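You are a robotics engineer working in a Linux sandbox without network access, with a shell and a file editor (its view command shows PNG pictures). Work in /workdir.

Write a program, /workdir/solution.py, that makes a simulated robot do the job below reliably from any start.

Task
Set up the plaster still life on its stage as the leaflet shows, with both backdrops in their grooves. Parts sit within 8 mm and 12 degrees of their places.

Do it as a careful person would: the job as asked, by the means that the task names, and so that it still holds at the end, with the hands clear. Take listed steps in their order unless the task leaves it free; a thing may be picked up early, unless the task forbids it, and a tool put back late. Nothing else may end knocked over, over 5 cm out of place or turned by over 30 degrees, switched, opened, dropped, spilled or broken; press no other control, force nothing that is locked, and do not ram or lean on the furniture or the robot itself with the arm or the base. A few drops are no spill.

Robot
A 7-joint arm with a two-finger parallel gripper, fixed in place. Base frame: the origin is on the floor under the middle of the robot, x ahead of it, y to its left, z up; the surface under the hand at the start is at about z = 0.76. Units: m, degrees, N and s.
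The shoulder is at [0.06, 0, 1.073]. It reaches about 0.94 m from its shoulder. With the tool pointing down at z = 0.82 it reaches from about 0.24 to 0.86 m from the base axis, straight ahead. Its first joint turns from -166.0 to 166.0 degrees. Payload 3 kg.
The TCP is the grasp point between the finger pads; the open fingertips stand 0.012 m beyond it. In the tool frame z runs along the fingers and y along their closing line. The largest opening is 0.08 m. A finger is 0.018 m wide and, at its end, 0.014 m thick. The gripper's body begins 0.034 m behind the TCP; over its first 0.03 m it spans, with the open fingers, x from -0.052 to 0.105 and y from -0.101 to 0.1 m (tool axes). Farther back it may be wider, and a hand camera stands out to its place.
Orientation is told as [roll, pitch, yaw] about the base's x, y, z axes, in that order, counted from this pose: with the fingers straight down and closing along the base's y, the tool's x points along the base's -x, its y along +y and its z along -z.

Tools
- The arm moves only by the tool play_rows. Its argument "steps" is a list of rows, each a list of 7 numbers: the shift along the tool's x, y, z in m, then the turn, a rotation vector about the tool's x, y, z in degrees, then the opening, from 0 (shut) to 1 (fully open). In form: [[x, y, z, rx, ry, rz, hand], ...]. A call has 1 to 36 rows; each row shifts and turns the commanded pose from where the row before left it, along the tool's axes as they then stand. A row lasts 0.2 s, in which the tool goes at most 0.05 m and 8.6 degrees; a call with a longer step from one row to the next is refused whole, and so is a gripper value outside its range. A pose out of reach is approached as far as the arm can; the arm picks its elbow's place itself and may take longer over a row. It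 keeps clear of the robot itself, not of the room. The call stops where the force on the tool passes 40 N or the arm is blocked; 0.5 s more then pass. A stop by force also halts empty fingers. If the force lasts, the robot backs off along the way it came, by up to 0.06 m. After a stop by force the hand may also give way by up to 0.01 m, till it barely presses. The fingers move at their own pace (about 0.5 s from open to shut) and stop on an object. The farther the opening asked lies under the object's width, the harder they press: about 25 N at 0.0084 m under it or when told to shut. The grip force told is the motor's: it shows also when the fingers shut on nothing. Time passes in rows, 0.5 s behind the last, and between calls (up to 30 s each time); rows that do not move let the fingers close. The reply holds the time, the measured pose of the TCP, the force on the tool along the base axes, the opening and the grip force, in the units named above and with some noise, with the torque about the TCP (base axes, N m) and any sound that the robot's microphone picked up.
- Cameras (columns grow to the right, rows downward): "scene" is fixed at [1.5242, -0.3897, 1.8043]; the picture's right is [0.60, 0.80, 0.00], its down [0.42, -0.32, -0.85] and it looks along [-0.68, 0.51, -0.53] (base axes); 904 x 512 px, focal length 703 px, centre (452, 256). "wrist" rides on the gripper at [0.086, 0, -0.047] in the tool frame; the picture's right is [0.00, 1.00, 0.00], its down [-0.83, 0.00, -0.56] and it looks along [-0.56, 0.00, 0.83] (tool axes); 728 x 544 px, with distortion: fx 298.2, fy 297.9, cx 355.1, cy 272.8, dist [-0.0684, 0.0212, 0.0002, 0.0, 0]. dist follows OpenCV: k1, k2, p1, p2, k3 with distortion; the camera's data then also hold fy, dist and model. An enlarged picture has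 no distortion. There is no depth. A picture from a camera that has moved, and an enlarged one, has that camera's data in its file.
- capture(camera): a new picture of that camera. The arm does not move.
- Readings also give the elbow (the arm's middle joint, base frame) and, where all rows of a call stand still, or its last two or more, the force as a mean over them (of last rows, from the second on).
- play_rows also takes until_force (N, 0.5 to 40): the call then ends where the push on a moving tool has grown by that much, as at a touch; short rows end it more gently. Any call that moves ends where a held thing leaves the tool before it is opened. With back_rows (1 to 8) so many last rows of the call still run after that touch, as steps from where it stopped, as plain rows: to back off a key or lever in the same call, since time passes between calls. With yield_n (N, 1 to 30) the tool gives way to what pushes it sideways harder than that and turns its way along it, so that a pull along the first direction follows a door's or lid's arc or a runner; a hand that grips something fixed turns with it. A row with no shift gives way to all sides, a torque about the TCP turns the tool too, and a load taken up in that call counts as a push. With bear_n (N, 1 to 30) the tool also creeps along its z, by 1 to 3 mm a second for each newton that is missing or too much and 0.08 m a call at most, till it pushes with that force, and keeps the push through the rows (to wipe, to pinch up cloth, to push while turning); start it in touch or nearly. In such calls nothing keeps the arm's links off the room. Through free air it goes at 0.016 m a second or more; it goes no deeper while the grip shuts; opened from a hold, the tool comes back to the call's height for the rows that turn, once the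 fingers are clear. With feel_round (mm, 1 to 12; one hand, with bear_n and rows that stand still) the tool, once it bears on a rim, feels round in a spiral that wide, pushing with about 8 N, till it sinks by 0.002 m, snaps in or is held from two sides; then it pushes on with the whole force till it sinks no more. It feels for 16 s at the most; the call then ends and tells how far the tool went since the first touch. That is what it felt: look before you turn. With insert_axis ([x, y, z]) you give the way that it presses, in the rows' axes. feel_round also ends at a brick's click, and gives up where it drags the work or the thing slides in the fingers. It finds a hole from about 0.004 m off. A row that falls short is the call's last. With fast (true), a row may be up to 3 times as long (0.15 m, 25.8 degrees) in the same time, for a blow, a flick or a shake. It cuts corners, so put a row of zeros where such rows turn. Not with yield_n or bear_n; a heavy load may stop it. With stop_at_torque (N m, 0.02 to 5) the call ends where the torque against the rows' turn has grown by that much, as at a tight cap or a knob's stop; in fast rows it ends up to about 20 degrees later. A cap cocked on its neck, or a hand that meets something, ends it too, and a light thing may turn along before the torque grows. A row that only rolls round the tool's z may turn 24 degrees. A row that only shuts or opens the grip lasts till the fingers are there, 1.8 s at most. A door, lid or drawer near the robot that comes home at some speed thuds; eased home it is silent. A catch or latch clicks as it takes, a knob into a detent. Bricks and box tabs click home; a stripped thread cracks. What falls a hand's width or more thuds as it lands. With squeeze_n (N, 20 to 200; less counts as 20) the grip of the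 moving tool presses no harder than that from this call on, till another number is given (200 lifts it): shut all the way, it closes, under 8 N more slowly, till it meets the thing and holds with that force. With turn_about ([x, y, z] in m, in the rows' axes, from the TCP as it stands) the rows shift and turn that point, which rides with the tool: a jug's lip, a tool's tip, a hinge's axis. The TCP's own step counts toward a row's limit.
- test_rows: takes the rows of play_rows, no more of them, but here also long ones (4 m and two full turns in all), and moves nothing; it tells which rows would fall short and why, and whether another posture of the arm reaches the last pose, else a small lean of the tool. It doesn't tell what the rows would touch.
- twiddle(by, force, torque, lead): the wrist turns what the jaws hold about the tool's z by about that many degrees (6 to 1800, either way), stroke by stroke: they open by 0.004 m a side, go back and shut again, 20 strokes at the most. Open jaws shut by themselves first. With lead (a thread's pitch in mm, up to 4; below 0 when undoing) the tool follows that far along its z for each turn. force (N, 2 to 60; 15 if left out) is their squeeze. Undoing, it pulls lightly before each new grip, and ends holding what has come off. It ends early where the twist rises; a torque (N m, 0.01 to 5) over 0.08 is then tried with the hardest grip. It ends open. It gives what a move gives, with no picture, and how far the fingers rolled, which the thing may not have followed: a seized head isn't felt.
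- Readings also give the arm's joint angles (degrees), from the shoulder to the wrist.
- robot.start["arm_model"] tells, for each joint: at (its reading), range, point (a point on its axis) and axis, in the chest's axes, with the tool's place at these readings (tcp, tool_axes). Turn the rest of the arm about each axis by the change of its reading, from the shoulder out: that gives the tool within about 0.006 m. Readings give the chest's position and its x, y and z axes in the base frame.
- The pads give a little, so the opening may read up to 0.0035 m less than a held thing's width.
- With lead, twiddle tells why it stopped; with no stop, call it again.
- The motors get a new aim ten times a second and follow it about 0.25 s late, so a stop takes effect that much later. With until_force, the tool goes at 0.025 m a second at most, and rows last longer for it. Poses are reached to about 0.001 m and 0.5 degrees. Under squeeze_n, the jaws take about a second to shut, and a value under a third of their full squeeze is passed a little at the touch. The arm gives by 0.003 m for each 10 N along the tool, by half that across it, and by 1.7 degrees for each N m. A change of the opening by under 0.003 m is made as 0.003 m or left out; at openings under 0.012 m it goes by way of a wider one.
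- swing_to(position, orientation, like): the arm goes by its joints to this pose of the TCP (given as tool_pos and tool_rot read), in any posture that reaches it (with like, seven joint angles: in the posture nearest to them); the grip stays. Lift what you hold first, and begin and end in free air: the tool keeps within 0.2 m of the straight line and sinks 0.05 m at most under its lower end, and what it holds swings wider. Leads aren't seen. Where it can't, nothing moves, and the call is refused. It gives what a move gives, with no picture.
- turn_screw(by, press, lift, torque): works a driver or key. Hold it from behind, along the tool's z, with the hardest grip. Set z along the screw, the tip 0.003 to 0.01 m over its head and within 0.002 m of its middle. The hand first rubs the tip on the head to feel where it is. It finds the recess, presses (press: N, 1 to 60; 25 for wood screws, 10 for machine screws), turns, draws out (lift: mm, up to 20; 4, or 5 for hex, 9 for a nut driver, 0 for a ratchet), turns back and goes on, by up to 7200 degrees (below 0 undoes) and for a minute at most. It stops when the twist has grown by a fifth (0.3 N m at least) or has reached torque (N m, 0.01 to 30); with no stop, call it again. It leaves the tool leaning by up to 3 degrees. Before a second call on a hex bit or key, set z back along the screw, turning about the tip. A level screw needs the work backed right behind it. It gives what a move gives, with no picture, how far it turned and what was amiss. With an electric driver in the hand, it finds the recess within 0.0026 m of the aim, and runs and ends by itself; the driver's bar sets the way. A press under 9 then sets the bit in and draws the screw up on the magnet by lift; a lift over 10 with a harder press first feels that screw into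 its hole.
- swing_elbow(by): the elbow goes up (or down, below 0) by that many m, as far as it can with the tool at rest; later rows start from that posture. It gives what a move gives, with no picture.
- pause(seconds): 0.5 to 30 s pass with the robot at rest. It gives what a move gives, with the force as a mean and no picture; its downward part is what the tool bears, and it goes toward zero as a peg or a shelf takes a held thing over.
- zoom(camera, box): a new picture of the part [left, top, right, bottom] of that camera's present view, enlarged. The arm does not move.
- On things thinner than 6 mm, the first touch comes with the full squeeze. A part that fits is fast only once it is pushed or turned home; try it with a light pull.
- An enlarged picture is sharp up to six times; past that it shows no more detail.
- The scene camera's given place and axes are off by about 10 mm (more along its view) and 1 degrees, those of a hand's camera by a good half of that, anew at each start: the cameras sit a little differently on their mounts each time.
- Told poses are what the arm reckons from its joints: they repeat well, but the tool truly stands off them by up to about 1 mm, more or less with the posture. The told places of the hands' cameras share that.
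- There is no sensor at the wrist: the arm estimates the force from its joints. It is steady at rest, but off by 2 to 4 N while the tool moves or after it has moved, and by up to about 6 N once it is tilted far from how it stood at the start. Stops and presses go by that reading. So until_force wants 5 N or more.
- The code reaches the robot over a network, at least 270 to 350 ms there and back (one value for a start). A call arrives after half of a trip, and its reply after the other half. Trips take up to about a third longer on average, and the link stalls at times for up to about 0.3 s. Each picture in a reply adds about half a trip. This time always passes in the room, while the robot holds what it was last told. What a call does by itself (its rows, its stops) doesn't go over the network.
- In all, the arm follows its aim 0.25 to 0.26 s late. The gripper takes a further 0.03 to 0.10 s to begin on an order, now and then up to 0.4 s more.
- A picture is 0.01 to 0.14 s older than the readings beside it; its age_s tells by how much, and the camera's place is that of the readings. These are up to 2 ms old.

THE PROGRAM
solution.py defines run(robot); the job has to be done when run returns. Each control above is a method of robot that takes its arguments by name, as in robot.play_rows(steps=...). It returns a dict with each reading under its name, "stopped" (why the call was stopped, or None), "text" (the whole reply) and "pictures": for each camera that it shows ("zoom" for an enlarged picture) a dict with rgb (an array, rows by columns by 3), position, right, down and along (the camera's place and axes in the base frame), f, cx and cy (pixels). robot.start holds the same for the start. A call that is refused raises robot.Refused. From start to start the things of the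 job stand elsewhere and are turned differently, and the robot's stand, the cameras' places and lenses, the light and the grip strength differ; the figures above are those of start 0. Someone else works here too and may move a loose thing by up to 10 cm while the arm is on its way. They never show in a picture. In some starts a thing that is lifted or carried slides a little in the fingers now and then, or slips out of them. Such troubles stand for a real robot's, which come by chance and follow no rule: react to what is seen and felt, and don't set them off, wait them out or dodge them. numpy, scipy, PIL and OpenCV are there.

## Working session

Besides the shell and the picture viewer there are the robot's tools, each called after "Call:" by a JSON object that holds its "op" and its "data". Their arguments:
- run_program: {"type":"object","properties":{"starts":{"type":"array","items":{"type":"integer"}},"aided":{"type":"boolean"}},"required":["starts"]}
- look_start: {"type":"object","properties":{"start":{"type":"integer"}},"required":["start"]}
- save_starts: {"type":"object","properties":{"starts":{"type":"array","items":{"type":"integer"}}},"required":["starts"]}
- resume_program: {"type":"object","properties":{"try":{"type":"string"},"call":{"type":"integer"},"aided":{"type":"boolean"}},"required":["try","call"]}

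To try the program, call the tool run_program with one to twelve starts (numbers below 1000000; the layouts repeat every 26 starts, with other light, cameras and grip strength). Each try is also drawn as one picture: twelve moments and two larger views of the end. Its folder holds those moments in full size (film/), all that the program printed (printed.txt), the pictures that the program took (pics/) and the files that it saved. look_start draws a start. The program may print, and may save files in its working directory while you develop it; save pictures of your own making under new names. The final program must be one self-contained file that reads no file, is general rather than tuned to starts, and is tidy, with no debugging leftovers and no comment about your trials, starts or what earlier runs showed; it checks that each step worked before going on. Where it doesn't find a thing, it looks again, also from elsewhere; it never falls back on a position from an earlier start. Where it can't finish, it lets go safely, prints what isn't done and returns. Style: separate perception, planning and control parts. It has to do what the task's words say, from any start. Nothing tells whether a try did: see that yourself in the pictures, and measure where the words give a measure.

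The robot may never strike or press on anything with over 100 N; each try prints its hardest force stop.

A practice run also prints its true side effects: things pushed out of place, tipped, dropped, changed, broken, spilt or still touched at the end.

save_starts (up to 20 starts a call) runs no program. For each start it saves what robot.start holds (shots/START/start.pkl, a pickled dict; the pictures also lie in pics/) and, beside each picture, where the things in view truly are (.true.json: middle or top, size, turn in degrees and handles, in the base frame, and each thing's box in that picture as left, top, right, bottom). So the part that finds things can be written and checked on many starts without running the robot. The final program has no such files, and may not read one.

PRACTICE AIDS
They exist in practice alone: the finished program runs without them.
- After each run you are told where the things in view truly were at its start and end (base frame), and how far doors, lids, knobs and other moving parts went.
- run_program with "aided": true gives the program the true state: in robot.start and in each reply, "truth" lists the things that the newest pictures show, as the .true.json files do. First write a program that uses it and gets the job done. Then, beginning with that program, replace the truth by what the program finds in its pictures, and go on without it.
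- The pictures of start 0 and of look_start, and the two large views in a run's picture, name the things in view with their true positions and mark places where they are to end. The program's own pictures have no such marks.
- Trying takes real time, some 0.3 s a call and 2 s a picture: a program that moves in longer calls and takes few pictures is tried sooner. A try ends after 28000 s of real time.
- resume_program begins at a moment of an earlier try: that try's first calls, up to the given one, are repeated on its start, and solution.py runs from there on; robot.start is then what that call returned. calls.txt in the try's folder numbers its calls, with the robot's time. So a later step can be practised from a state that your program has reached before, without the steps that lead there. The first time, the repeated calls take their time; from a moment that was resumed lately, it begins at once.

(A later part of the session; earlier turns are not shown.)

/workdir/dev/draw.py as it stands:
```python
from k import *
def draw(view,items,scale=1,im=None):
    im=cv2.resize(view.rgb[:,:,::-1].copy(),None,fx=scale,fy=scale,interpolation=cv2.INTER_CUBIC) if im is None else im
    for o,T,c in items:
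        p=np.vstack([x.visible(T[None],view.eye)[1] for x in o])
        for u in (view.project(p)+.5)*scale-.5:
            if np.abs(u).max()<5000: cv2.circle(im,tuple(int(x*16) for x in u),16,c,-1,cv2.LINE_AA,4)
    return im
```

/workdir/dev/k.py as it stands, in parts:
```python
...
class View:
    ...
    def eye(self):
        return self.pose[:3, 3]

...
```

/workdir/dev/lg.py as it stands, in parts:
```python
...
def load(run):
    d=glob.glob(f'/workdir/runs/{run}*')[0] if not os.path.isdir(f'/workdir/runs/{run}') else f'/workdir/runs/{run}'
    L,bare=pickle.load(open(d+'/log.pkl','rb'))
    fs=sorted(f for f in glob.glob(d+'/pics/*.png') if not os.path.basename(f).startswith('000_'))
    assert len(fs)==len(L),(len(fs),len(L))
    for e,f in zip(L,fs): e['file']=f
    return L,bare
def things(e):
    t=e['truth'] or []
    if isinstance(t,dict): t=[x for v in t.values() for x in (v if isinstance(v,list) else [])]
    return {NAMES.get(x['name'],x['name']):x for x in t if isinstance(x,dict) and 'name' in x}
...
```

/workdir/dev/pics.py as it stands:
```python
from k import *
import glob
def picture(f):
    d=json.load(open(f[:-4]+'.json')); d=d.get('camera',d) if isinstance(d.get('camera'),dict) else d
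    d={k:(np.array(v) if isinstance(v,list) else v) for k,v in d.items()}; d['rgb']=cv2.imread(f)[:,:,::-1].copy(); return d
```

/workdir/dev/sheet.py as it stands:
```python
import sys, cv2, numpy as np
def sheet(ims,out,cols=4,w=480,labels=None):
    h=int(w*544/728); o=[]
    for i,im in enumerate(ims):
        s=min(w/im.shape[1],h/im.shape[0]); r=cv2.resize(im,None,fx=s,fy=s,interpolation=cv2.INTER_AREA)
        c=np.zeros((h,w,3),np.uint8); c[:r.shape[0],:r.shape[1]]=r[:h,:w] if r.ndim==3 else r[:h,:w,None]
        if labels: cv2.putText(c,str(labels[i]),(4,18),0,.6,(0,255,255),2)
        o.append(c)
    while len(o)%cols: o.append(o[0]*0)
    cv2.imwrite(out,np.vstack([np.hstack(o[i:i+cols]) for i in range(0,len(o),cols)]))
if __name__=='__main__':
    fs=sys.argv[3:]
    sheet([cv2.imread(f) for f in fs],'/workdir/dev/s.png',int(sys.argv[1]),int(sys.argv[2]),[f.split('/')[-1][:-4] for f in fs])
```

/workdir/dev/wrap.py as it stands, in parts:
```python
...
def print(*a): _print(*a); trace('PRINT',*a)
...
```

```bash
cd /workdir; cat src/80_job.py; cat dev/wrap.py dev/head.py dev/x.sh dev/lg.py dev/bench.py
```

```text
# ======================================================================================
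# Control: handling the things
# ======================================================================================

CARRY_HOVER = 0.045
SEATED = 0.0035
BESIDE_GROOVE = 0.007
GROOVE_TRIES = (0.0, 0.0012, -0.0012, 0.0026, -0.0026, 0.004, -0.004)


class Hands:
    """Takes things, carries them, sets them down and pushes them."""

    def __init__(self, mover, planner, lookout):
        self.arm, self.mover, self.planner, self.lookout, self.scene = mover.arm, mover, planner, lookout, mover.scene

    def check_base(self, T):
        """Makes sure of the stage or the cast board if the pose is on it; tells whether it was where it had been."""
        for base in BASES:
            if self.scene.is_over(base, T) and not self.lookout.glance(base):
                self.lookout.search_base(base)
                return False
        return True

    def take(self, name, plan):
        """Goes above a thing, checks that it is still there, grips it, checks the grip and lifts it."""
        grasp, grip = plan.grasp, inverse(plan.pick.place) @ plan.pick.tool
        self.arm.set_opening(grasp.span + 2 * FINGER_ROOM)
        self.mover.go(plan.pick, HOVER)
        if not (self.lookout.glance(name) if name in PARTS else self.check_base(plan.pick.place)):
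            raise Setback(f"the {name} is not where it was")
        tool = (self.scene.poses[name] if name in PARTS else self.refined(name, plan.pick.place)) @ grip
        self.mover.slide(shifted(tool, 0.045 * way_out(tool)))
        self.mover.slide(tool)
        self.arm.settle(tool)
        off = inverse(self.arm.tool) @ tool
        self.arm.set_opening(0.0)
        trace("grip", name, self.arm.opening, grasp.width, self.arm.force)
        if abs(self.arm.opening - grasp.width) > 0.006 or self.arm.opening < 0.002:
            self.scene.doubted.add(name)
            raise Setback(f"the fingers did not close on the {name} as expected")
        self.scene.held = Held(name, pose(None, off[:3, 3] * [1, 0, 1]) @ inverse(grasp.tool), grasp)
        del self.scene.poses[name]
        self.arm.move([shifted(self.arm.tool, 0.016 * UP), shifted(self.arm.tool, CARRY_HOVER * UP)], [0.004, SLOW])

    def refined(self, name, T):
        """The pose that was measured from afar, unless the thing has since been found to be a little elsewhere."""
        return T if pose_gap(T, self.scene.poses[name])[0] < 0.002 else self.scene.poses[name]

    def holds(self):
        return self.scene.held is not None and self.arm.opening > max(0.002, 0.4 * self.scene.held.grasp.width)

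    def check_hold(self):
        if not self.holds():
            raise Setback(f"the {self.scene.held.name} slipped out of the fingers")

    def release(self, T):
        """Lets go of the held thing, which should be at this pose."""
        name, _, grasp = self.scene.held
        self.scene.held = None
        self.scene.put(name, T)
        self.arm.set_opening(max(self.arm.opening, grasp.span) + 2 * RELEASE_ROOM)
        self.mover.rise(HOVER)

    def anchored(self, T):
        """A function that gives this pose anew when the stage or the cast board under it has been measured anew."""
        for base in BASES:
            if self.scene.is_over(base, T):
                local = inverse(self.scene.poses[base]) @ T
                return lambda: self.scene.poses[base] @ local
        return lambda: T

    def carry_to(self, target):
        """Brings the held thing above its target, checking that on the way; gives the tool's pose at the target."""
        name, held, grasp = self.scene.held
        grasp = grasp._replace(tool=inverse(held))
        for arrived in (False, True, True, True, True):
            around = self.planner.surroundings()
            stance = self.planner.stance(name, only(target()), grasp, RELEASE_ROOM, around, q_now=self.arm.joints)
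            if stance is None:
                raise Setback(f"the {name} can't be set down as it is held")
            trace("carry", stance.cost, tilt_of(stance.tool), stance.joints[3])
            distance, angle = pose_gap(shifted(stance.tool, CARRY_HOVER * way_out(stance.tool)), self.arm.tool)
            if arrived and distance < 0.004 and angle < 3:
                return stance.tool
            self.mover.go(stance, CARRY_HOVER, stop_above=not arrived)
            self.check_hold()
            self.check_base(target())
        raise Setback(f"the place for the {name} could not be made sure of")

    def set_down(self, target):
        """Lowers the held part till it stands on something, and lets go."""
        name = self.scene.held.name
        tool = self.carry_to(target)
        self.mover.slide(shifted(tool, 0.035 * UP), 0.004)
        self.arm.settle(shifted(tool, 0.035 * UP))
        touched = self.arm.lower(tool[2, 3], 0.009)
        trace("set down", (self.arm.tool - tool)[:3, 3] * 1000, self.arm.force, touched)
        self.check_hold()
        if not touched:
            self.scene.doubted.update({RESTS_ON.get(name)} & set(self.scene.poses))
            raise Setback(f"there was nothing to set the {name} on")
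        self.release(target())

    def insert(self, slot):
        """Lowers the held backdrop into a groove, and lets go.

        It first touches down beside the groove, which squares it up and tells how deep it has to go."""
        name = self.scene.held.name
        for along in GROOVE_TRIES:
            seated = shifted(self.carry_to(slot), along * slot()[:3, 0])
            inward = slot()[:3, 1] * np.sign((self.base_under(slot()) - slot())[:3, 3] @ slot()[:3, 1])
            self.mover.slide(shifted(seated, BESIDE_GROOVE * inward + (CARRY_HOVER - 0.005) * UP), 0.004)
            touched = self.arm.lower(seated[2, 3] + GROOVE_DEPTH, 0.008)
            self.check_hold()
            top = self.arm.tool[2, 3]
            trace("beside", (top - seated[2, 3]) * 1000, touched)
            if touched and self.sink_into_groove(shifted(seated, (top - seated[2, 3]) * UP)):
                return self.release(slot())
            self.arm.move([shifted(self.arm.tool, (seated[2, 3] + CARRY_HOVER - self.arm.tool[2, 3]) * UP)], SLOW)
        raise Setback(f"the {name} did not go into its groove")

    def base_under(self, T):
        return self.scene.poses["stage" if self.scene.is_over("stage", T) else "board"]

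    def sink_into_groove(self, mouth):
        """Given the tool's pose with the backdrop at the groove's mouth: tells whether it went down to the floor."""
        floor, above = mouth[2, 3] - GROOVE_DEPTH, shifted(mouth, 0.004 * UP)
        self.arm.move([shifted(self.arm.tool, 0.004 * UP), above], 0.004)
        self.arm.settle(above, 0.0004)
        self.arm.follow([shifted(self.arm.tool, -(GROOVE_DEPTH + 0.008) * UP)], CREEP, until_force=TOUCH_FORCE)
        trace("down", (inverse(mouth) @ self.arm.tool)[:3, 3] * 1000, (self.arm.tool[2, 3] - floor) * 1000, self.arm.force)
        if self.arm.tool[2, 3] > floor + SEATED:
            self.arm.feel_for_hole(4)
            self.arm.follow([shifted(self.arm.tool, -0.006 * UP)], CREEP, until_force=TOUCH_FORCE)
            trace("felt", (inverse(mouth) @ self.arm.tool)[:3, 3] * 1000, (self.arm.tool[2, 3] - floor) * 1000, self.arm.force)
        self.check_hold()
        return self.arm.tool[2, 3] < floor + SEATED

    def put(self, T):
        """Puts the held thing at this pose."""
        (self.insert if self.scene.held.name in BACKDROPS else self.set_down)(self.anchored(T))

    def shove(self, push, force):
        """Lowers the fingertips beside a thing, pushes it, and draws back and up."""
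        self.mover.slide(push.tool)
        self.arm.follow([push.end], 0.003, until_force=force)
        back = shifted(self.arm.tool, 0.006 * unit((push.tool - push.end)[:3, 3]))
        self.arm.move([back, shifted(back, HOVER * UP)], SLOW)

    def let_go(self):
        """After a setback: puts aside what the hand still holds, opens it and draws it up."""
        if self.holds():
            try:
                self.put_back()
            except Setback as setback:
                print(f"Setback: {setback}.")
        if self.scene.held:
            name, held, _ = self.scene.held
            if self.holds():
                self.arm.lower(TABLE + 0.06, 0.05)
            T = self.arm.tool @ held
            self.release(pose(turn(UP, yaw_of(T)), np.append(T[:2, 3], BOARD_TOP + HALF_HEIGHT[name])))
            self.scene.doubted.add(name)
        else:
            if self.arm.hand == 0 and self.arm.opening > 0.002:
                self.arm.set_opening(self.arm.opening + 2 * FINGER_ROOM)
            if self.arm.tool[2, 3] < VIEWING_FLOOR + 0.03:
                self.mover.rise(HOVER)

    def put_back(self):
        name, held, grasp = self.scene.held
        self.mover.rise(0.03)
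        rests = self.planner.rests(name)
        stance = self.planner.stance(name, rests, grasp._replace(tool=inverse(held)), RELEASE_ROOM, self.planner.surroundings())
        if stance is None and name in LYING:
            rests = self.planner.lying_rests(name)
            stance = self.planner.stance(name, rests, grasp._replace(tool=inverse(held)), RELEASE_ROOM, self.planner.surroundings())
        if stance is None:
            raise Setback(f"there is no place to put the {name} aside")
        self.put(stance.place)


# ======================================================================================
# The job
# ======================================================================================

PLACE_DISTANCE, PLACE_ANGLE = 0.006, 9.0
STAGE_ALLOWANCE = 0.045
MOST_STEPS, MOST_SETBACKS = 45, 12


class Job:
    """Sets up the still life, step by step as the leaflet shows."""

    def __init__(self, robot):
        kinematics = Kinematics(robot.start)
        self.scene, self.arm = Scene(), Arm(robot)
        self.planner = Planner(kinematics, self.scene)
        self.mover = Mover(self.arm, Navigator(kinematics, self.scene))
        self.lookout = Lookout(Eyes(robot, self.arm), self.mover)
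        self.hands = Hands(self.mover, self.planner, self.lookout)
        self.stage_judged_at, self.stage_pushed_by = None, np.zeros(3)

    def in_place(self, name):
        """Whether a thing was in its place when it was last seen."""
        if name not in self.scene.poses or "stage" not in self.scene.poses:
            return False
        distance, angle = misplacement(name, self.scene.poses[name], self.scene.goal(name))
        if name in BACKDROPS:
            return distance < 0.004 and angle < 1.0
        return distance < PLACE_DISTANCE and angle < PLACE_ANGLE

    def to_do(self):
        return [name for name in PLACES if not self.in_place(name) or name in self.scene.doubted]

    def run(self):
        """Works till all is seen to be in place, or till it has no more tries."""
        self.lookout.survey()
        setbacks = 0
        for _ in range(MOST_STEPS):
            try:
                if self.to_do():
                    self.step(self.to_do()[0])
                if not self.to_do():
                    self.lookout.inspect()
                if not self.to_do():
                    return
            except Setback as setback:
                print(f"Setback: {setback}.")
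                self.hands.let_go()
                setbacks += 1
                if setbacks > MOST_SETBACKS:
                    return

    def step(self, name):
        """One move toward a thing's being in its place."""
        trace("STEP", name)
        for other in PLACES:
            if not self.scene.knows(other):
                self.lookout.examine(other)
        self.bring_stage_near()
        if self.in_place(name):
            return
        stranded = self.planner.stranded_by(name, self.to_do())
        if stranded:
            return self.move(stranded, Planner.way_aside)
        if name != "cube" or not self.cube_is_pushable():
            self.move(name, Planner.way_to_stage)
        if name == "cube" and self.cube_is_pushable():
            self.push_cube()

    def move(self, name, way, depth=0):
        """Moves a thing by a way of the planner's, or first what hinders that; and checks where it ends."""
        self.arm.set_opening(FULL_OPENING)
        self.lookout.examine(name)
        plan = way(self.planner, name, self.arm.joints)
        if plan is None:
            hindrance = self.planner.hindrance(name, way) if depth < 2 else None
            trace("hindrance", name, hindrance)
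            if hindrance is None:
                raise Setback(f"there is no way to move the {name}")
            return self.move(hindrance, Planner.way_aside, depth + 1)
        trace("plan", name, self.scene.is_over("stage", plan.target), plan.cost, plan.grasp.tool[:3, 3] * 1000,
              tilt_of(plan.pick.tool), plan.pick.joints[3], angle_between(plan.target[:3, 2], UP))
        target = self.hands.anchored(plan.target)
        self.hands.take(name, plan)
        self.hands.put(target())
        self.arm.set_opening(FULL_OPENING)
        self.lookout.examine(name)
        trace("placed", name, misplacement(name, self.scene.poses[name], target()))

    def bring_stage_near(self):
        """Pushes the stage toward the robot if the steps to come would be out of easy reach."""
        start = self.scene.poses["stage"]
        if self.stage_judged_at is not None and pose_gap(start, self.stage_judged_at)[0] < 0.008:
            return
        wish = self.planner.stage_wish(self.to_do(), STAGE_ALLOWANCE - np.linalg.norm(self.stage_pushed_by))
        trace("wish", wish)
        for _ in range(0 if wish is None else 6):
            before = self.scene.poses["stage"]
            rest = wish - (before - start)[:3, 3]
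            push = self.planner.stage_push(rest) if rest @ unit(wish) > 0.005 else None
            if push is None or push.tool is None:
                break
            trace("stage push", push.cost, (push.end - push.tool)[:3, 3] * 1000, tilt_of(push.tool), push.joints[3])
            self.arm.set_opening(push.opening)
            self.mover.go(push, HOVER)
            if not self.hands.check_base(before):
                return self.bring_stage_near()
            self.hands.shove(push, 25.0)
            self.lookout.search_base("stage")
            self.stage_pushed_by += (self.scene.poses["stage"] - before)[:3, 3]
        self.stage_judged_at = self.scene.poses["stage"]

    def cube_is_pushable(self):
        """Whether the cube stands on the stage, in line before its square."""
        goal, cube = self.scene.goal("cube"), self.scene.poses["cube"]
        side, short, height = apply(inverse(goal), cube[:3, 3])
        return (-0.11 < short < -0.002 and abs(side) < 0.005 - 0.3 * short and abs(height) < 0.006
                and misplacement("cube", cube, goal)[1] < 25 and self.planner.room_at("cube", np.array([cube, goal])).min() > 0)

    def push_cube(self):
        """Slides the cube into the corner between the backdrops, where the hand has no room to hold it."""
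        self.arm.set_opening(FULL_OPENING)
        for _ in range(4):
            goal, cube = self.scene.goal("cube"), self.scene.poses["cube"]
            if pose_gap(cube, goal)[0] > 0.03:
                goal = shifted(goal, -0.018 * goal[:3, 1])
            push = self.planner.cube_push(cube, goal, self.arm.joints)
            if not np.isfinite(push.cost):
                raise Setback("the cube can't be pushed to its place")
            self.mover.go(push, HOVER)
            if not (self.hands.check_base(goal) and self.lookout.glance("cube")):
                raise Setback("the cube is not where it was")
            self.hands.shove(push, GUARD_FORCE)
            self.scene.put("cube", goal)
            self.lookout.examine("cube")
            trace("pushed", (inverse(self.scene.goal("cube")) @ self.scene.poses["cube"])[:3, 3] * 1000)
            if not self.cube_is_pushable():
                return


def run(robot):
    job = Job(robot)
    try:
        job.run()
    except Setback as setback:
        print(f"Gave up: {setback}.")
    print("Not done: " + ", ".join(job.to_do()) + "." if job.to_do() else "The still life is set up.")


import inspect as _inspect, traceback as _tb
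_LOG=[]; _STATE={'t':0,'calls':0}
def _fmt(x):
    if isinstance(x,np.ndarray): return np.array2string(x,precision=3 if np.abs(x).max()<1.5 else 1,suppress_small=True,separator=',').replace(' ','')
    if isinstance(x,(float,np.floating)): return '%.3g'%x
    if isinstance(x,tuple): return '('+','.join(map(_fmt,x))+')'
    return str(x)[:90]
def trace(*a): _STATE['f'].write('%4d %4.0fs '%(_STATE['calls'],_STATE['t'])+' '.join(map(_fmt,a))+'\n'); _STATE['f'].flush()
class _Proxy:
    def __init__(s,r): s.r=r; s.start=r.start; s.Refused=r.Refused
    def __getattr__(s,n):
        def call(**kw):
            rep=getattr(s.r,n)(**kw); _STATE['calls']+=1; _STATE['t']=rep.get('time_s',_STATE['t']); job=_STATE['job']
            if n in('capture','zoom'):
                _LOG.append(dict(call=_STATE['calls'],who=[f.function for f in _inspect.stack(0)[1:7]],tool=job.arm.tool,opening=job.arm.opening,truth=rep.get('truth'),
                    poses=dict(job.scene.poses),held=job.scene.held and tuple(job.scene.held)[:2],doubted=set(job.scene.doubted),camera=dict(job.lookout.camera.__dict__)))
            elif rep.get('stopped') and 'as much as was asked' not in rep['stopped']: trace('STOP',rep['stopped'])
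            return rep
        return call
_Job=Job; _run=run
class Job(_Job):
    def __init__(s,robot): _STATE['job']=s; super().__init__(robot)
_print=print
def print(*a): _print(*a); trace('PRINT',*a)
def run(robot):
    _STATE['f']=open('trace.txt','w'); t0=time.time()
    try: _run(_Proxy(robot))
    except Exception: _STATE['f'].write(_tb.format_exc()); raise
    finally:
        trace('real',time.time()-t0,'cpu',time.process_time()); pickle.dump((_LOG,_STATE['job'].scene.bare),open('log.pkl','wb'))
import numpy as np, cv2, time, pickle, json
from collections import namedtuple
from copy import deepcopy
from functools import lru_cache
from itertools import product
from scipy import ndimage
from scipy.sparse import csr_matrix
from scipy.spatial import ConvexHull
from scipy.spatial.transform import Rotation, Slerp
def trace(*a): pass
cd /workdir; sh dev/mk.sh; cat dev/k.py dev/$1 > solution.py
from k import *
from pics import picture
import glob,os
NAMES={'plaster cube':'cube','plaster tube':'tube','plaster cone':'cone','plaster ball':'ball','plaster prism':'prism','wide backdrop':'wide backdrop','narrow backdrop':'narrow backdrop','still-life stage':'stage','cast board':'board','still-life leaflet':'leaflet'}
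def load(run):
    d=glob.glob(f'/workdir/runs/{run}*')[0] if not os.path.isdir(f'/workdir/runs/{run}') else f'/workdir/runs/{run}'
    L,bare=pickle.load(open(d+'/log.pkl','rb'))
    fs=sorted(f for f in glob.glob(d+'/pics/*.png') if not os.path.basename(f).startswith('000_'))
    assert len(fs)==len(L),(len(fs),len(L))
    for e,f in zip(L,fs): e['file']=f
    return L,bare
def things(e):
    t=e['truth'] or []
    if isinstance(t,dict): t=[x for v in t.values() for x in (v if isinstance(v,list) else [])]
    return {NAMES.get(x['name'],x['name']):x for x in t if isinstance(x,dict) and 'name' in x}
def view(e,camera=None):
    if camera is None:
        camera=Camera.__new__(Camera); camera.__dict__.update(e['camera'])
    return View(picture(e['file']),camera,e['tool'],e['opening'])
def scene(e,bare=None):
    s=Scene(); s.poses=dict(e['poses']); s.held=e['held'] and Held(*(tuple(e['held'])+(None,))[:3]); s.doubted=set(e.get('doubted',()))
    if bare is not None: s.bare=bare
    return s
from lg import *
def sets(pattern):
    """yields (run, kind, entries, bare)"""
    for d in sorted(glob.glob(f'/workdir/runs/{pattern}*')):
        run=os.path.basename(d)
        try: L,b=load(run)
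        except Exception as x: print(run,x); continue
        G=[]
        for e in L:
            w=[f for f in e['who'] if f not in('close','wide','call')]
            key=(tuple(w),tuple(sorted(e['poses'])),tuple(np.concatenate([T[:3,3] for T in e['poses'].values()] or [[0]]).round(5)))
            lim=4 if w[1] in('hunt_part','examine_board') else 2
            if G and G[-1][0]==key and w[0]=='views_of' and len(G[-1][1])<lim: G[-1][1].append(e)
            else: G.append((key,[e]))
        for key,es in G: yield run,key[0],es,b
def views(es):
    vs=[view(es[0])]; return vs+[view(e,vs[0].camera) for e in es[1:]]
def truths(es):
    th={}
    for e in es: th.update(things(e))
    return th
def true_scene(es,bare):
    s=scene(es[0],bare)
    for n in PARTS: s.poses.pop(n,None)
    return s
```

```bash
cd /workdir/dev; cat tr.py show.py; python tr.py 014_14 0 200 | head -120; ls /workdir/runs
```

```text
import sys,re
# tr.py RUN from to [drop-regex]
run=sys.argv[1].replace('_','_start'); a,b=int(sys.argv[2]),int(sys.argv[3]); drop=sys.argv[4] if len(sys.argv)>4 else 'carry|follow stage 1'
out=[];last=None
for l in open(f'/workdir/runs/{run}/trace.txt'):
    m=re.match(r' *(\d+) +\d+s (.*)',l)
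    if not m: out.append(l.rstrip()); continue
    c=int(m[1])
    if a<=c<=b and not re.search(drop,m[2]):
        t=m[2].replace(' backdrop','').replace('follow ','f.')
        t=re.sub(r'-?\d+\.\d+(e-\d+)?',lambda x:'%.2g'%float(x[0]) if abs(float(x[0]))>=.05 and abs(float(x[0]))<100 and 'spot' not in t else ('0' if abs(float(x[0]))<.0005 else x[0]),t)
        if c!=last: out.append(f'{c}: {t}')
        else: out[-1]+=' | '+t
        last=c
print('\n'.join(out))
from lg import *
from draw import draw
from sheet import sheet
import sys
def show(specs,cols=4,w=400,overlay=False):
    ims=[];labs=[]
    for run,calls in specs:
        L,b=load(run)
        for c in calls:
            e=min(L,key=lambda x:abs(x['call']-c)); v=view(e)
            items=[(OUTLINES[n],T,(0,0,255)) for n,T in e['poses'].items()] if overlay else []
            ims.append(draw(v,items)); labs.append('%s:%d'%(run.split('start')[1],c))
    sheet(ims,'/workdir/dev/s.png',cols,w,labs)
if __name__=='__main__':
    specs=[(a.split(':')[0].replace('_','_start'),[int(c) for c in a.split(':')[1].split(',')]) for a in sys.argv[1:] if ':' in a]
    opts=[a for a in sys.argv[1:] if ':' not in a]
    show(specs,int(opts[0]) if opts else 4,int(opts[1]) if len(opts)>1 else 400,'o' in opts)
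4: overview stage 0.65 | overview 0.55 0.3
15: calibration 0.75 5 [-1.2,1.1,-4.4]
23: f.stage 4 0.61 [-0.1,-1.8,0.] 0.051 | f.board 4 0.37 [0.11,0.32,0.] 0.24 | seat wide 0.45 0.35 [0.95,0.87,0.65] 2.5 2 | f.wide 4 0.45 [0.93,0.89,0.65] 2.5 | seat narrow 0.58 0.54 [0.75,-0.023,0.28] 0.97 0.64 | f.narrow 4 0.54 [0.64,0.015,0.] 0 | spot prism 0.644 [0.281,0.624,0.801] | spot ball 0.637 [0.259,0.521,0.798] | spot tube 0.706 [0.122,0.452,0.81] | spot cube 0.637 [0.213,0.444,0.799] | spot cone 0.522 [0.189,0.514,0.818] | STEP wide | wish None
28: f.board 2 0.39 [0.2,-9.9,0.] 0.0126 | seat wide 0.69 0.49 [0.1,6.3,-1.6] 2.8 0.18 | f.wide 2 0.69 [-1.,5.4,-2.3] 5.2 | f.tube 2 0.62 [-0.4,9.5,-0.5] 0.5 | f.prism 2 0.61 [0.2,9.5,0.2] 0.89 | plan wide True 0.00488 [0.,0.,43.] 2.8 113 0
31: f.board 1 0.74 [-0.3,9.4,0.] 0.0466
34: grip wide 0.0038 0.004 [-0.7,-2.,0.7]
42: beside 34 True
46: down [0.44,-0.18,-0.5] 12 [-0.8,-0.1,1.5]
48: felt [-3.3,1.2,1.2] 11 [0.3,-1.6,2.4]
54: beside 37 True
58: down [-0.4,0.4,16] -4.4 [-0.3,-0.1,0.5]
65: f.stage 2 0.7 [-0.4,0.95,0.] 0.0245 | seat wide 0.34 0.14 [-1.9,9.1,7.5] 2.2 -0.18 | f.wide 2 0 [2.4,-9.,7.5] 2.2
71: f.stage 3 0.79 [0.22,-0.21,0.] 0.0163 | seat wide 0.35 0.065 [-0.9,4.2,16] 1.6 -0.64 | f.wide 3 0 [1.1,-4.1,16] 1.6 | seat wide 0.35 0.065 [-0.9,4.2,16] 1.6 -0.64
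77: f.stage 3 0.67 [-0.34,0.055,0.] 0.0307 | seat wide 0.26 0.063 [0.7,-2.8,15.] 3.3 -0.51 | f.wide 3 0 [-0.8,2.8,15.] 3.3 | f.ball 3 0 [0.,0.,0.] 0 | f.prism 3 0 [-6.1,5.7,4.6] 1.9 | seat wide 0.26 0.063 [0.7,-2.8,15.] 3.3 -0.51 | spot prism 0.624 [0.726,0.455,0.779] | spot cone 0.112 [0.442,0.712,0.846] | spot cone 0.245 [0.325,0.385,0.806] | spot cube 0 [0.329,0.726,0.776] | spot cube 0 [0.278,0.703,0.805] | spot cube 0 [0.381,0.364,0.754] | spot cube 0 [0.509,0.368,0.764] | spot cube 0 [0.579,0.371,0.768] | spot cube 0 [0.451,0.786,0.778] | spot cone 0.0255 [0.237,0.387,0.811]
83: f.stage 3 0.68 [0.5,-2.2,0.] 0.0151 | f.board 3 0 [0.,0.,0.] 0
87: search board 0.11 [770.9,-173.4]
93: search board 0.13 [408.,18]
99: search board 0.096 [628.7,364.5] | PRINT Setback: the board was not found. | STEP wide
103: f.stage 2 0.75 [-0.3,1.7,0.] 0.00817 | seat wide 0.32 0.16 [0.6,10,8.] 3.2 -0.78 | f.wide 2 0 [-0.1,-10,8.] 3.2
109: f.stage 3 0.79 [0.097,0.2,0.] 0.072 | seat wide 0.33 0.066 [-3.4,4.2,17] 1.7 -2.8 | f.wide 3 0 [3.6,-4.1,17] 1.7 | seat wide 0.33 0.066 [-3.4,4.2,17] 1.7 -2.8 | spot cube 0 [0.71,0.441,0.846] | spot cube 0 [0.4,0.641,0.854] | spot cube 0 [0.335,0.336,0.828] | spot cone 0.169 [0.305,0.361,0.776] | spot cube 0 [0.322,0.399,0.814] | spot cube 0.0677 [0.505,0.395,0.799] | spot cube 0 [0.665,0.426,0.854]
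115: f.stage 3 0.7 [-0.71,-0.028,0.] 0.0354 | f.board 3 0 [0.,0.,0.] 0
119: search board 0.12 [409.,4.6]
125: search board 0.12 [408.2,4.6]
131: search board 0.1 [668.6,350.5] | PRINT Setback: the board was not found. | STEP wide
135: f.stage 2 0.75 [0.64,-0.18,0.] 0.0499 | seat wide 0.33 0.17 [-1.2,9.6,8.] 2.6 -0.2 | f.wide 2 0 [1.7,-9.5,8.] 2.6
141: f.stage 3 0.78 [-0.008,0.33,0.] 0.1 | seat wide 0.28 0.059 [-2.6,4.4,16] 2.4 -0.71 | f.wide 3 0 [2.9,-4.2,16] 2.4 | seat wide 0.28 0.059 [-2.6,4.4,16] 2.4 -0.71 | spot cube 0 [0.711,0.442,0.844] | spot cube 0 [0.399,0.64,0.855] | spot cube 0 [0.333,0.336,0.827] | spot cone 0.168 [0.301,0.362,0.771] | spot cube 0 [0.325,0.42,0.812] | spot cube 0 [0.295,0.63,0.87] | spot cube 0.0696 [0.506,0.393,0.795] | spot cube 0 [0.666,0.416,0.849]
147: f.stage 3 0.69 [-0.13,0.1,0.] 0.086 | f.board 3 0 [0.,0.,0.] 0
151: search board 0.17 [407.1,5.1]
157: search board 0.078 [-296.6,164.4]
163: search board 0.08 [629.5,362.8] | PRINT Setback: the board was not found. | STEP wide
167: f.stage 2 0.72 [0.036,0.026,0.] 0.0196 | seat wide 0.34 0.14 [-0.9,8.7,7.4] 2 0.2 | f.wide 2 0 [1.4,-8.6,7.4] 2
173: f.stage 3 0.78 [0.4,-0.18,0.] 0.053 | seat wide 0.34 0.066 [-2.4,4.5,16] 1.9 -0.77 | f.wide 3 0 [2.6,-4.4,16] 1.9 | f.prism 3 0.52 [0.34,-0.017,0.9] 0.41 | seat wide 0.34 0.066 [-2.4,4.5,16] 1.9 -0.77 | spot prism 0.491 [0.726,0.455,0.78] | spot cube 0 [0.392,0.661,0.835] | spot cube 0 [0.388,0.33,0.814] | spot cube 0 [0.333,0.337,0.827] | spot cone 0.117 [0.554,0.346,0.789] | spot cube 0 [0.549,0.326,0.842] | spot ball 0.0988 [0.483,0.355,0.778] | spot cube 0.0871 [0.701,0.388,0.789] | spot cone 0.0983 [0.52,0.4,0.774]
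179: f.stage 3 0.71 [-0.71,-0.095,0.] 0.0367 | f.board 3 0 [0.,0.,0.] 0
183: search board 0.095 [408.1,18]
189: search board 0.13 [408.2,19]
195: search board 0.1 [629.7,368.8] | PRINT Setback: the board was not found. | STEP wide
199: f.stage 2 0.72 [0.45,0.31,0.] 0.00409 | seat wide 0.33 0.15 [-0.9,9.6,7.3] 2.7 -0.16 | f.wide 2 0 [1.4,-9.5,7.3] 2.7
002_start1
004_start10
005_start17
006_start7
007_start0
007_start1
007_start11
007_start2
007_start21
007_start22
007_start23
007_start25
007_start3
007_start4
007_start6
007_start8
008_start18
009_start18
009_start5
010_start22
010_start4
010_start8
011_start14
011_start9
012_start10
012_start14
012_start22
013_start0
013_start1
013_start11
013_start13
013_start15
013_start18
013_start2
013_start21
013_start3
013_start5
013_start6
013_start7
014_start0
014_start14
014_start3
```

```bash
cd /workdir/dev; python tr.py 014_0 0 260 | head -230
```

```text
4: overview stage 0.65 | overview 0.43 0.32
15: calibration 0.78 5 [-2.,1.4,-15]
23: f.stage 4 0.66 [3.,1.6,0.] 0.0339 | f.board 4 0.4 [1.3,1.5,0.] 0.2 | seat wide 0.52 0.35 [0.8,-2.1,6.5] 4.1 0.00845 | f.wide 4 0.52 [1.,-2.,6.5] 4.1 | seat narrow 0.56 0.46 [-0.48,1.1,-0.34] 1.4 -0.53 | f.narrow 4 0.46 [-0.53,-0.058,0.] 0 | spot prism 0.649 [0.139,0.511,0.802] | spot ball 0.782 [0.268,0.448,0.798] | spot cone 0.719 [-0.043,0.394,0.772] | spot cube 0.749 [0.175,0.434,0.8] | spot cube 0 [0.087,0.666,0.78] | spot cube 0 [0.453,0.678,0.776] | spot tube 0.728 [0.017,0.51,0.809] | STEP wide | wish [-0.008,-0.007,0.] | stage push 2.2 [-22,-11,0.] 30 54
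33: search stage 0.73 [-0.19,-0.25] | f.stage 2 0.73 [0.016,0.011,0.] 0.00801 | stage push 2.7 [-18,-9.,0.] 30 56
42: search stage 0.73 [0.92,-0.37] | f.stage 2 0.74 [0.023,0.008,0.] 0.0104 | stage push 2.6 [-18.,-9.,0.] 30 56
51: search stage 0.73 [0.38,-0.46] | f.stage 2 0.73 [0.016,0.019,0.] 0.00774 | stage push 2.7 [-18,-9.,0.] 30 56
60: search stage 0.73 [0.29,-0.18] | f.stage 2 0.73 [0.014,0.031,0.] 0.0113 | stage push 2.7 [-18,-8.9,0.] 30 57
69: search stage 0.73 [0.42,-0.28] | f.stage 2 0.73 [0.024,-0.027,0.] 0.0108 | stage push 2.7 [-18,-8.8,0.] 30 57
78: search stage 0.73 [0.66,-0.31] | f.stage 2 0.73 [0.001,0.034,0.] 0.00491
83: f.board 2 0.45 [0.1,0.85,0.] 0.0353 | seat wide 0.65 0.42 [0.6,-0.6,2.4] 1.3 0.62 | f.wide 2 0.65 [-0.3,1.4,-4.2] 5.2 | f.cube 2 0.7 [0.28,-0.36,0.79] 0.59 | f.tube 2 0.19 [1.2,-0.95,0.7] 2.1 | f.ball 2 0.68 [-0.089,0.046,1.4] 0 | plan wide True 2.8 [-21.,0.,52.] 19 116 0
86: f.board 1 0.68 [0.71,0.78,0.] 0.0262
89: grip wide 0.0038 0.004 [-1.2,4.7,3.6]
95: beside 16 True
99: down [2.2,-0.6,2.7] 8.7 [-1.7,-0.8,2.4]
101: felt [3.8,-3.,12] -0.1 [-3.8,0.1,2.]
108: f.stage 2 0.74 [-0.5,4.8,0.] 0.063 | seat wide 0.52 0.41 [0.3,0.9,2.9] 4.2 0.51 | f.wide 2 0.52 [1.,-0.,2.9] 4.2 | placed wide (0.00302,4.2) | STEP wide
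112: f.tube 2 0.56 [-0.41,-0.83,0.64] 0.75 | f.prism 2 0.62 [-0.38,-0.61,0.51] 0.59
116: f.stage 2 0.66 [0.23,0.19,0.] 0.0112 | seat wide 0.51 0.5 [0.8,3.8,1.9] 2.7 0.38 | f.wide 2 0.5 [-0.9,-0.3,-2.9] 4.2 | plan wide True 4 [-42.,0.,52.] 20 56 0
124: grip wide 0.0038 0.004 [-1.6,0.3,1.3]
129: beside 12 True
133: down [0.056,-0.54,0.94] 11 [-2.9,0.7,3.4]
134: STOP stopped in row 5: it sank and bears again, or is held from two sides; the commanded pose i
135: felt [2.9,-0.6,12.] -0.3 [-1.7,0.2,2.8]
142: f.stage 2 0.74 [-0.72,0.9,0.] 0.065 | seat wide 0.5 0.44 [-0.6,-3.1,4.2] 5.9 -0.59 | f.wide 2 0.44 [-0.16,0.57,0.] 0 | placed wide (0.000594,0) | STEP narrow
146: f.board 2 0.4 [-1.4,-0.35,0.] 0.93 | seat narrow 0.45 0.44 [-0.18,0.98,1.2] 5.2 0.44 | f.narrow 2 0.44 [0.96,0.12,0.] 0 | f.cube 2 0.77 [-1.2,-1.1,-1.3] 1.8 | f.ball 2 0.79 [-0.3,-3.3,-1.7] 0 | f.prism 2 0.69 [0.89,-0.48,-1.1] 1.3 | plan narrow True 0.8 [0.,0.,43.] 10 125 0
149: f.board 1 0.66 [0.3,-1.6,0.] 0.89
154: grip narrow 0.0036 0.004 [0.6,1.6,1.1]
161: beside 12 True
165: down [2.,0.7,12] -0.1 [-0.2,-0.9,6.5]
172: f.stage 2 0.64 [0.079,0.42,0.] 0.032 | seat narrow 0.59 0.53 [-0.4,7.6,-0.] 0.28 -0.75 | f.narrow 2 0.53 [-0.73,-0.2,0.] 0 | placed narrow (0.000754,0) | STEP cube
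176: f.board 2 0.49 [0.18,1.1,0.] 0.06 | f.cube 2 0.7 [0.48,0.89,0.3] 0.97 | f.ball 2 0.67 [0.1,2.4,0.2] 0 | f.prism 2 0.64 [-1,0.74,0.71] 0.6 | plan cube True 0.84 [-0.3,0.,2.] 9.2 140 0
179: f.cube 1 0.75 [-0.15,0.83,0.] 0.14
184: grip cube 0.0478 0.048 [-0.4,1.,1.4]
193: set down [0.51,-0.36,0.22] [-2.2,1.2,2.4] True
200: f.stage 2 0.69 [-0.003,0.39,0.] 0.064 | f.cube 2 0.69 [0.38,0.076,-0.072] 0.63 | placed cube (0,0.63)
203: f.cube 1 0.57 [0.18,0.13,0.] 0.067
210: f.stage 2 0.72 [0.015,-0.98,0.] 0.21 | f.cube 2 0.62 [0.59,0.73,-0.28] 0.48 | pushed [0.4,-17,-0.3]
213: f.cube 1 0.47 [0.29,0.23,0.] 0.053
220: f.stage 2 0.72 [0.19,-0.46,0.] 0.17 | f.cube 2 0.62 [-2.3,0.1,0.1] 4 | pushed [-1.3,-1.5,0.1] | STEP tube
224: f.tube 2 0.73 [0.98,1.1,-0.17] 1.2 | f.cone 2 0.68 [-0.7,1.9,0.3] 3 | f.prism 2 0.65 [1.4,0.71,0.17] 0.75 | plan tube True 1.2 [0.,0.,27.] 0.16 135 0
227: f.tube 1 0.77 [-0.22,-0.72,0.] 1.1
232: grip tube 0.0406 0.042 [0.4,0.6,2.5]
242: set down [0.23,-0.56,0.26] [0.2,0.1,1.6] True
249: f.tube 2 0.46 [-0.088,-1.1,-0.65] 1.8 | f.cube 2 0.57 [0.19,-0.43,-0.71] 3.4 | placed tube (0.00126,0.23) | STEP cone
253: f.cone 2 0.68 [-0.26,-0.18,-0.31] 0.99 | plan cone False 9.5 [-6.1,0.,-12] 44 139 23
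256: f.cone 1 0.62 [0.001,0.26,0.] 0.2
260: grip cone 0.036 0.0369 [2.5,-1.8,0.2]
```

```bash
cd /workdir/dev; cat > q1.py <<'E'
from lg import *
L,b=load('014_start14')
for e in L[:22]:
    th=things(e)
    print(e['call'],e['who'][:4])
    for n in ('stage','board','wide backdrop','narrow backdrop'):
        if n in th: print('   ',n,{k:v for k,v in th[n].items() if k not in('name','box','size')}, 'est',e['poses'].get(n,np.eye(4))[:3,3].round(4))
E
python q1.py | cut -c1-260 | tail -50; python show.py 014_14:25,27,30,36,39,63 3 520 o
```

```text
26 ['close', 'views_of', 'examine', 'move']
    stage {'centre': [0.511, 0.542, 0.769], 'yaw': -177.0, 'tilt': 0, 'foot_top_z': [0.76, 0.778]} est [0.5103 0.5418 0.778 ]
    board {'centre': [0.145, 0.531, 0.768], 'yaw': 2.0, 'tilt': 0, 'foot_top_z': [0.76, 0.776]} est [0.1441 0.5319 0.776 ]
    wide backdrop {'centre': [0.098, 0.606, 0.834], 'yaw': 2.0, 'tilt': 2, 'foot_top_z': [0.764, 0.904]} est [0.0982 0.6077 0.8346]
    narrow backdrop {'centre': [0.222, 0.572, 0.834], 'yaw': 2.0, 'tilt': 1, 'foot_top_z': [0.764, 0.904]} est [0.2218 0.5717 0.834 ]
28 ['close', 'views_of', 'examine', 'move']
    stage {'centre': [0.511, 0.542, 0.769], 'yaw': -177.0, 'tilt': 0, 'foot_top_z': [0.76, 0.778]} est [0.5103 0.5418 0.778 ]
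    board {'centre': [0.145, 0.531, 0.768], 'yaw': 2.0, 'tilt': 0, 'foot_top_z': [0.76, 0.776]} est [0.1441 0.5319 0.776 ]
    wide backdrop {'centre': [0.098, 0.606, 0.834], 'yaw': 2.0, 'tilt': 2, 'foot_top_z': [0.764, 0.904]} est [0.0982 0.6077 0.8346]
    narrow backdrop {'centre': [0.222, 0.572, 0.834], 'yaw': 2.0, 'tilt': 1, 'foot_top_z': [0.764, 0.904]} est [0.2218 0.5717 0.834 ]
31 ['close', 'glance', 'check_base', 'take']
    stage {'centre': [0.511, 0.542, 0.769], 'yaw': -177.0, 'tilt': 0, 'foot_top_z': [0.76, 0.778]} est [0.5103 0.5418 0.778 ]
    board {'centre': [0.145, 0.531, 0.768], 'yaw': 2.0, 'tilt': 0, 'foot_top_z': [0.76, 0.776]} est [0.1443 0.5219 0.776 ]
    wide backdrop {'centre': [0.098, 0.606, 0.834], 'yaw': 2.0, 'tilt': 2, 'foot_top_z': [0.764, 0.904]} est [0.0974 0.6031 0.8324]
    narrow backdrop {'centre': [0.222, 0.572, 0.834], 'yaw': 2.0, 'tilt': 1, 'foot_top_z': [0.764, 0.904]} est [0.222  0.5618 0.834 ]
37 ['close', 'glance', 'check_base', 'carry_to']
    stage {'centre': [0.511, 0.542, 0.769], 'yaw': -177.0, 'tilt': 0, 'foot_top_z': [0.76, 0.778]} est [0.5103 0.5418 0.778 ]
    board {'centre': [0.519, 0.397, 0.93], 'yaw': 3.0, 'tilt': 22, 'foot_top_z': [0.854, 1.005]} est [0.144  0.5313 0.776 ]
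    wide backdrop {'centre': [0.495, 0.467, 1.032], 'yaw': 3.0, 'tilt': 15, 'foot_top_z': [0.939, 1.125]} est [0. 0. 0.]
    narrow backdrop {'centre': [0.613, 0.42, 0.98], 'yaw': 3.0, 'tilt': 24, 'foot_top_z': [0.898, 1.062]} est [0.2217 0.5712 0.834 ]
39 ['close', 'glance', 'check_base', 'carry_to']
    stage {'centre': [0.511, 0.542, 0.769], 'yaw': -177.0, 'tilt': 0, 'foot_top_z': [0.76, 0.778]} est [0.5109 0.5431 0.778 ]
    board {'centre': [0.529, 0.395, 0.768], 'yaw': 1.0, 'tilt': 18, 'foot_top_z': [0.731, 0.804]} est [0.144  0.5313 0.776 ]
    wide backdrop {'centre': [0.5, 0.468, 0.883], 'yaw': 3.0, 'tilt': 7, 'foot_top_z': [0.8, 0.965]} est [0. 0. 0.]
    narrow backdrop {'centre': [0.606, 0.412, 0.842], 'yaw': 1.0, 'tilt': 20, 'foot_top_z': [0.775, 0.909]} est [0.2217 0.5712 0.834 ]
51 ['close', 'glance', 'check_base', 'carry_to']
    stage {'centre': [0.511, 0.543, 0.769], 'yaw': -177.0, 'tilt': 0, 'foot_top_z': [0.76, 0.778]} est [0.5109 0.5435 0.778 ]
    board {'centre': [0.529, 0.388, 0.763], 'yaw': 0.0, 'tilt': 26, 'foot_top_z': [0.714, 0.812]} est [0.144  0.5313 0.776 ]
    wide backdrop {'centre': [0.508, 0.468, 0.881], 'yaw': 3.0, 'tilt': 1, 'foot_top_z': [0.809, 0.953]} est [0. 0. 0.]
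    narrow backdrop {'centre': [0.606, 0.393, 0.839], 'yaw': 0.0, 'tilt': 28, 'foot_top_z': [0.776, 0.902]} est [0.2217 0.5712 0.834 ]
63 ['close', 'views_of', 'examine', 'move']
    stage {'centre': [0.511, 0.543, 0.769], 'yaw': -177.0, 'tilt': 0, 'foot_top_z': [0.76, 0.778]} est [0.5111 0.5432 0.778 ]
    wide backdrop {'centre': [0.524, 0.174, 0.006], 'yaw': 83.0, 'tilt': 90, 'foot_top_z': [0.004, 0.008]} est [0.5066 0.468  0.836 ]
    narrow backdrop {'centre': [0.559, 0.177, 0.002], 'yaw': -123.0, 'tilt': 90, 'foot_top_z': [0.0, 0.004]} est [0.2217 0.5712 0.834 ]
65 ['close', 'views_of', 'examine', 'move']
    stage {'centre': [0.511, 0.543, 0.769], 'yaw': -177.0, 'tilt': 0, 'foot_top_z': [0.76, 0.778]} est [0.5111 0.5432 0.778 ]
    wide backdrop {'centre': [0.524, 0.174, 0.006], 'yaw': 83.0, 'tilt': 90, 'foot_top_z': [0.004, 0.008]} est [0.5066 0.468  0.836 ]
    narrow backdrop {'centre': [0.559, 0.177, 0.002], 'yaw': -123.0, 'tilt': 90, 'foot_top_z': [0.0, 0.004]} est [0.2217 0.5712 0.834 ]
67 ['close', 'views_of', 'views_round', 'look_round']
    stage {'centre': [0.511, 0.543, 0.769], 'yaw': -177.0, 'tilt': 0, 'foot_top_z': [0.76, 0.778]} est [0.5107 0.5441 0.778 ]
    wide backdrop {'centre': [0.524, 0.174, 0.006], 'yaw': 83.0, 'tilt': 90, 'foot_top_z': [0.004, 0.008]} est [0.5062 0.4689 0.836 ]
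    narrow backdrop {'centre': [0.559, 0.177, 0.002], 'yaw': -123.0, 'tilt': 90, 'foot_top_z': [0.0, 0.004]} est [0.2217 0.5712 0.834 ]
69 ['close', 'views_of', 'views_round', 'look_round']
    stage {'centre': [0.511, 0.543, 0.769], 'yaw': -177.0, 'tilt': 0, 'foot_top_z': [0.76, 0.778]} est [0.5107 0.5441 0.778 ]
    wide backdrop {'centre': [0.524, 0.174, 0.006], 'yaw': 83.0, 'tilt': 90, 'foot_top_z': [0.004, 0.008]} est [0.5062 0.4689 0.836 ]
    narrow backdrop {'centre': [0.559, 0.177, 0.002], 'yaw': -123.0, 'tilt': 90, 'foot_top_z': [0.0, 0.004]} est [0.2217 0.5712 0.834 ]
71 ['close', 'views_of', 'views_round', 'look_round']
    stage {'centre': [0.511, 0.543, 0.769], 'yaw': -177.0, 'tilt': 0, 'foot_top_z': [0.76, 0.778]} est [0.5107 0.5441 0.778 ]
    wide backdrop {'centre': [0.524, 0.174, 0.006], 'yaw': 83.0, 'tilt': 90, 'foot_top_z': [0.004, 0.008]} est [0.5062 0.4689 0.836 ]
    narrow backdrop {'centre': [0.559, 0.177, 0.002], 'yaw': -123.0, 'tilt': 90, 'foot_top_z': [0.0, 0.004]} est [0.2217 0.5712 0.834 ]
```

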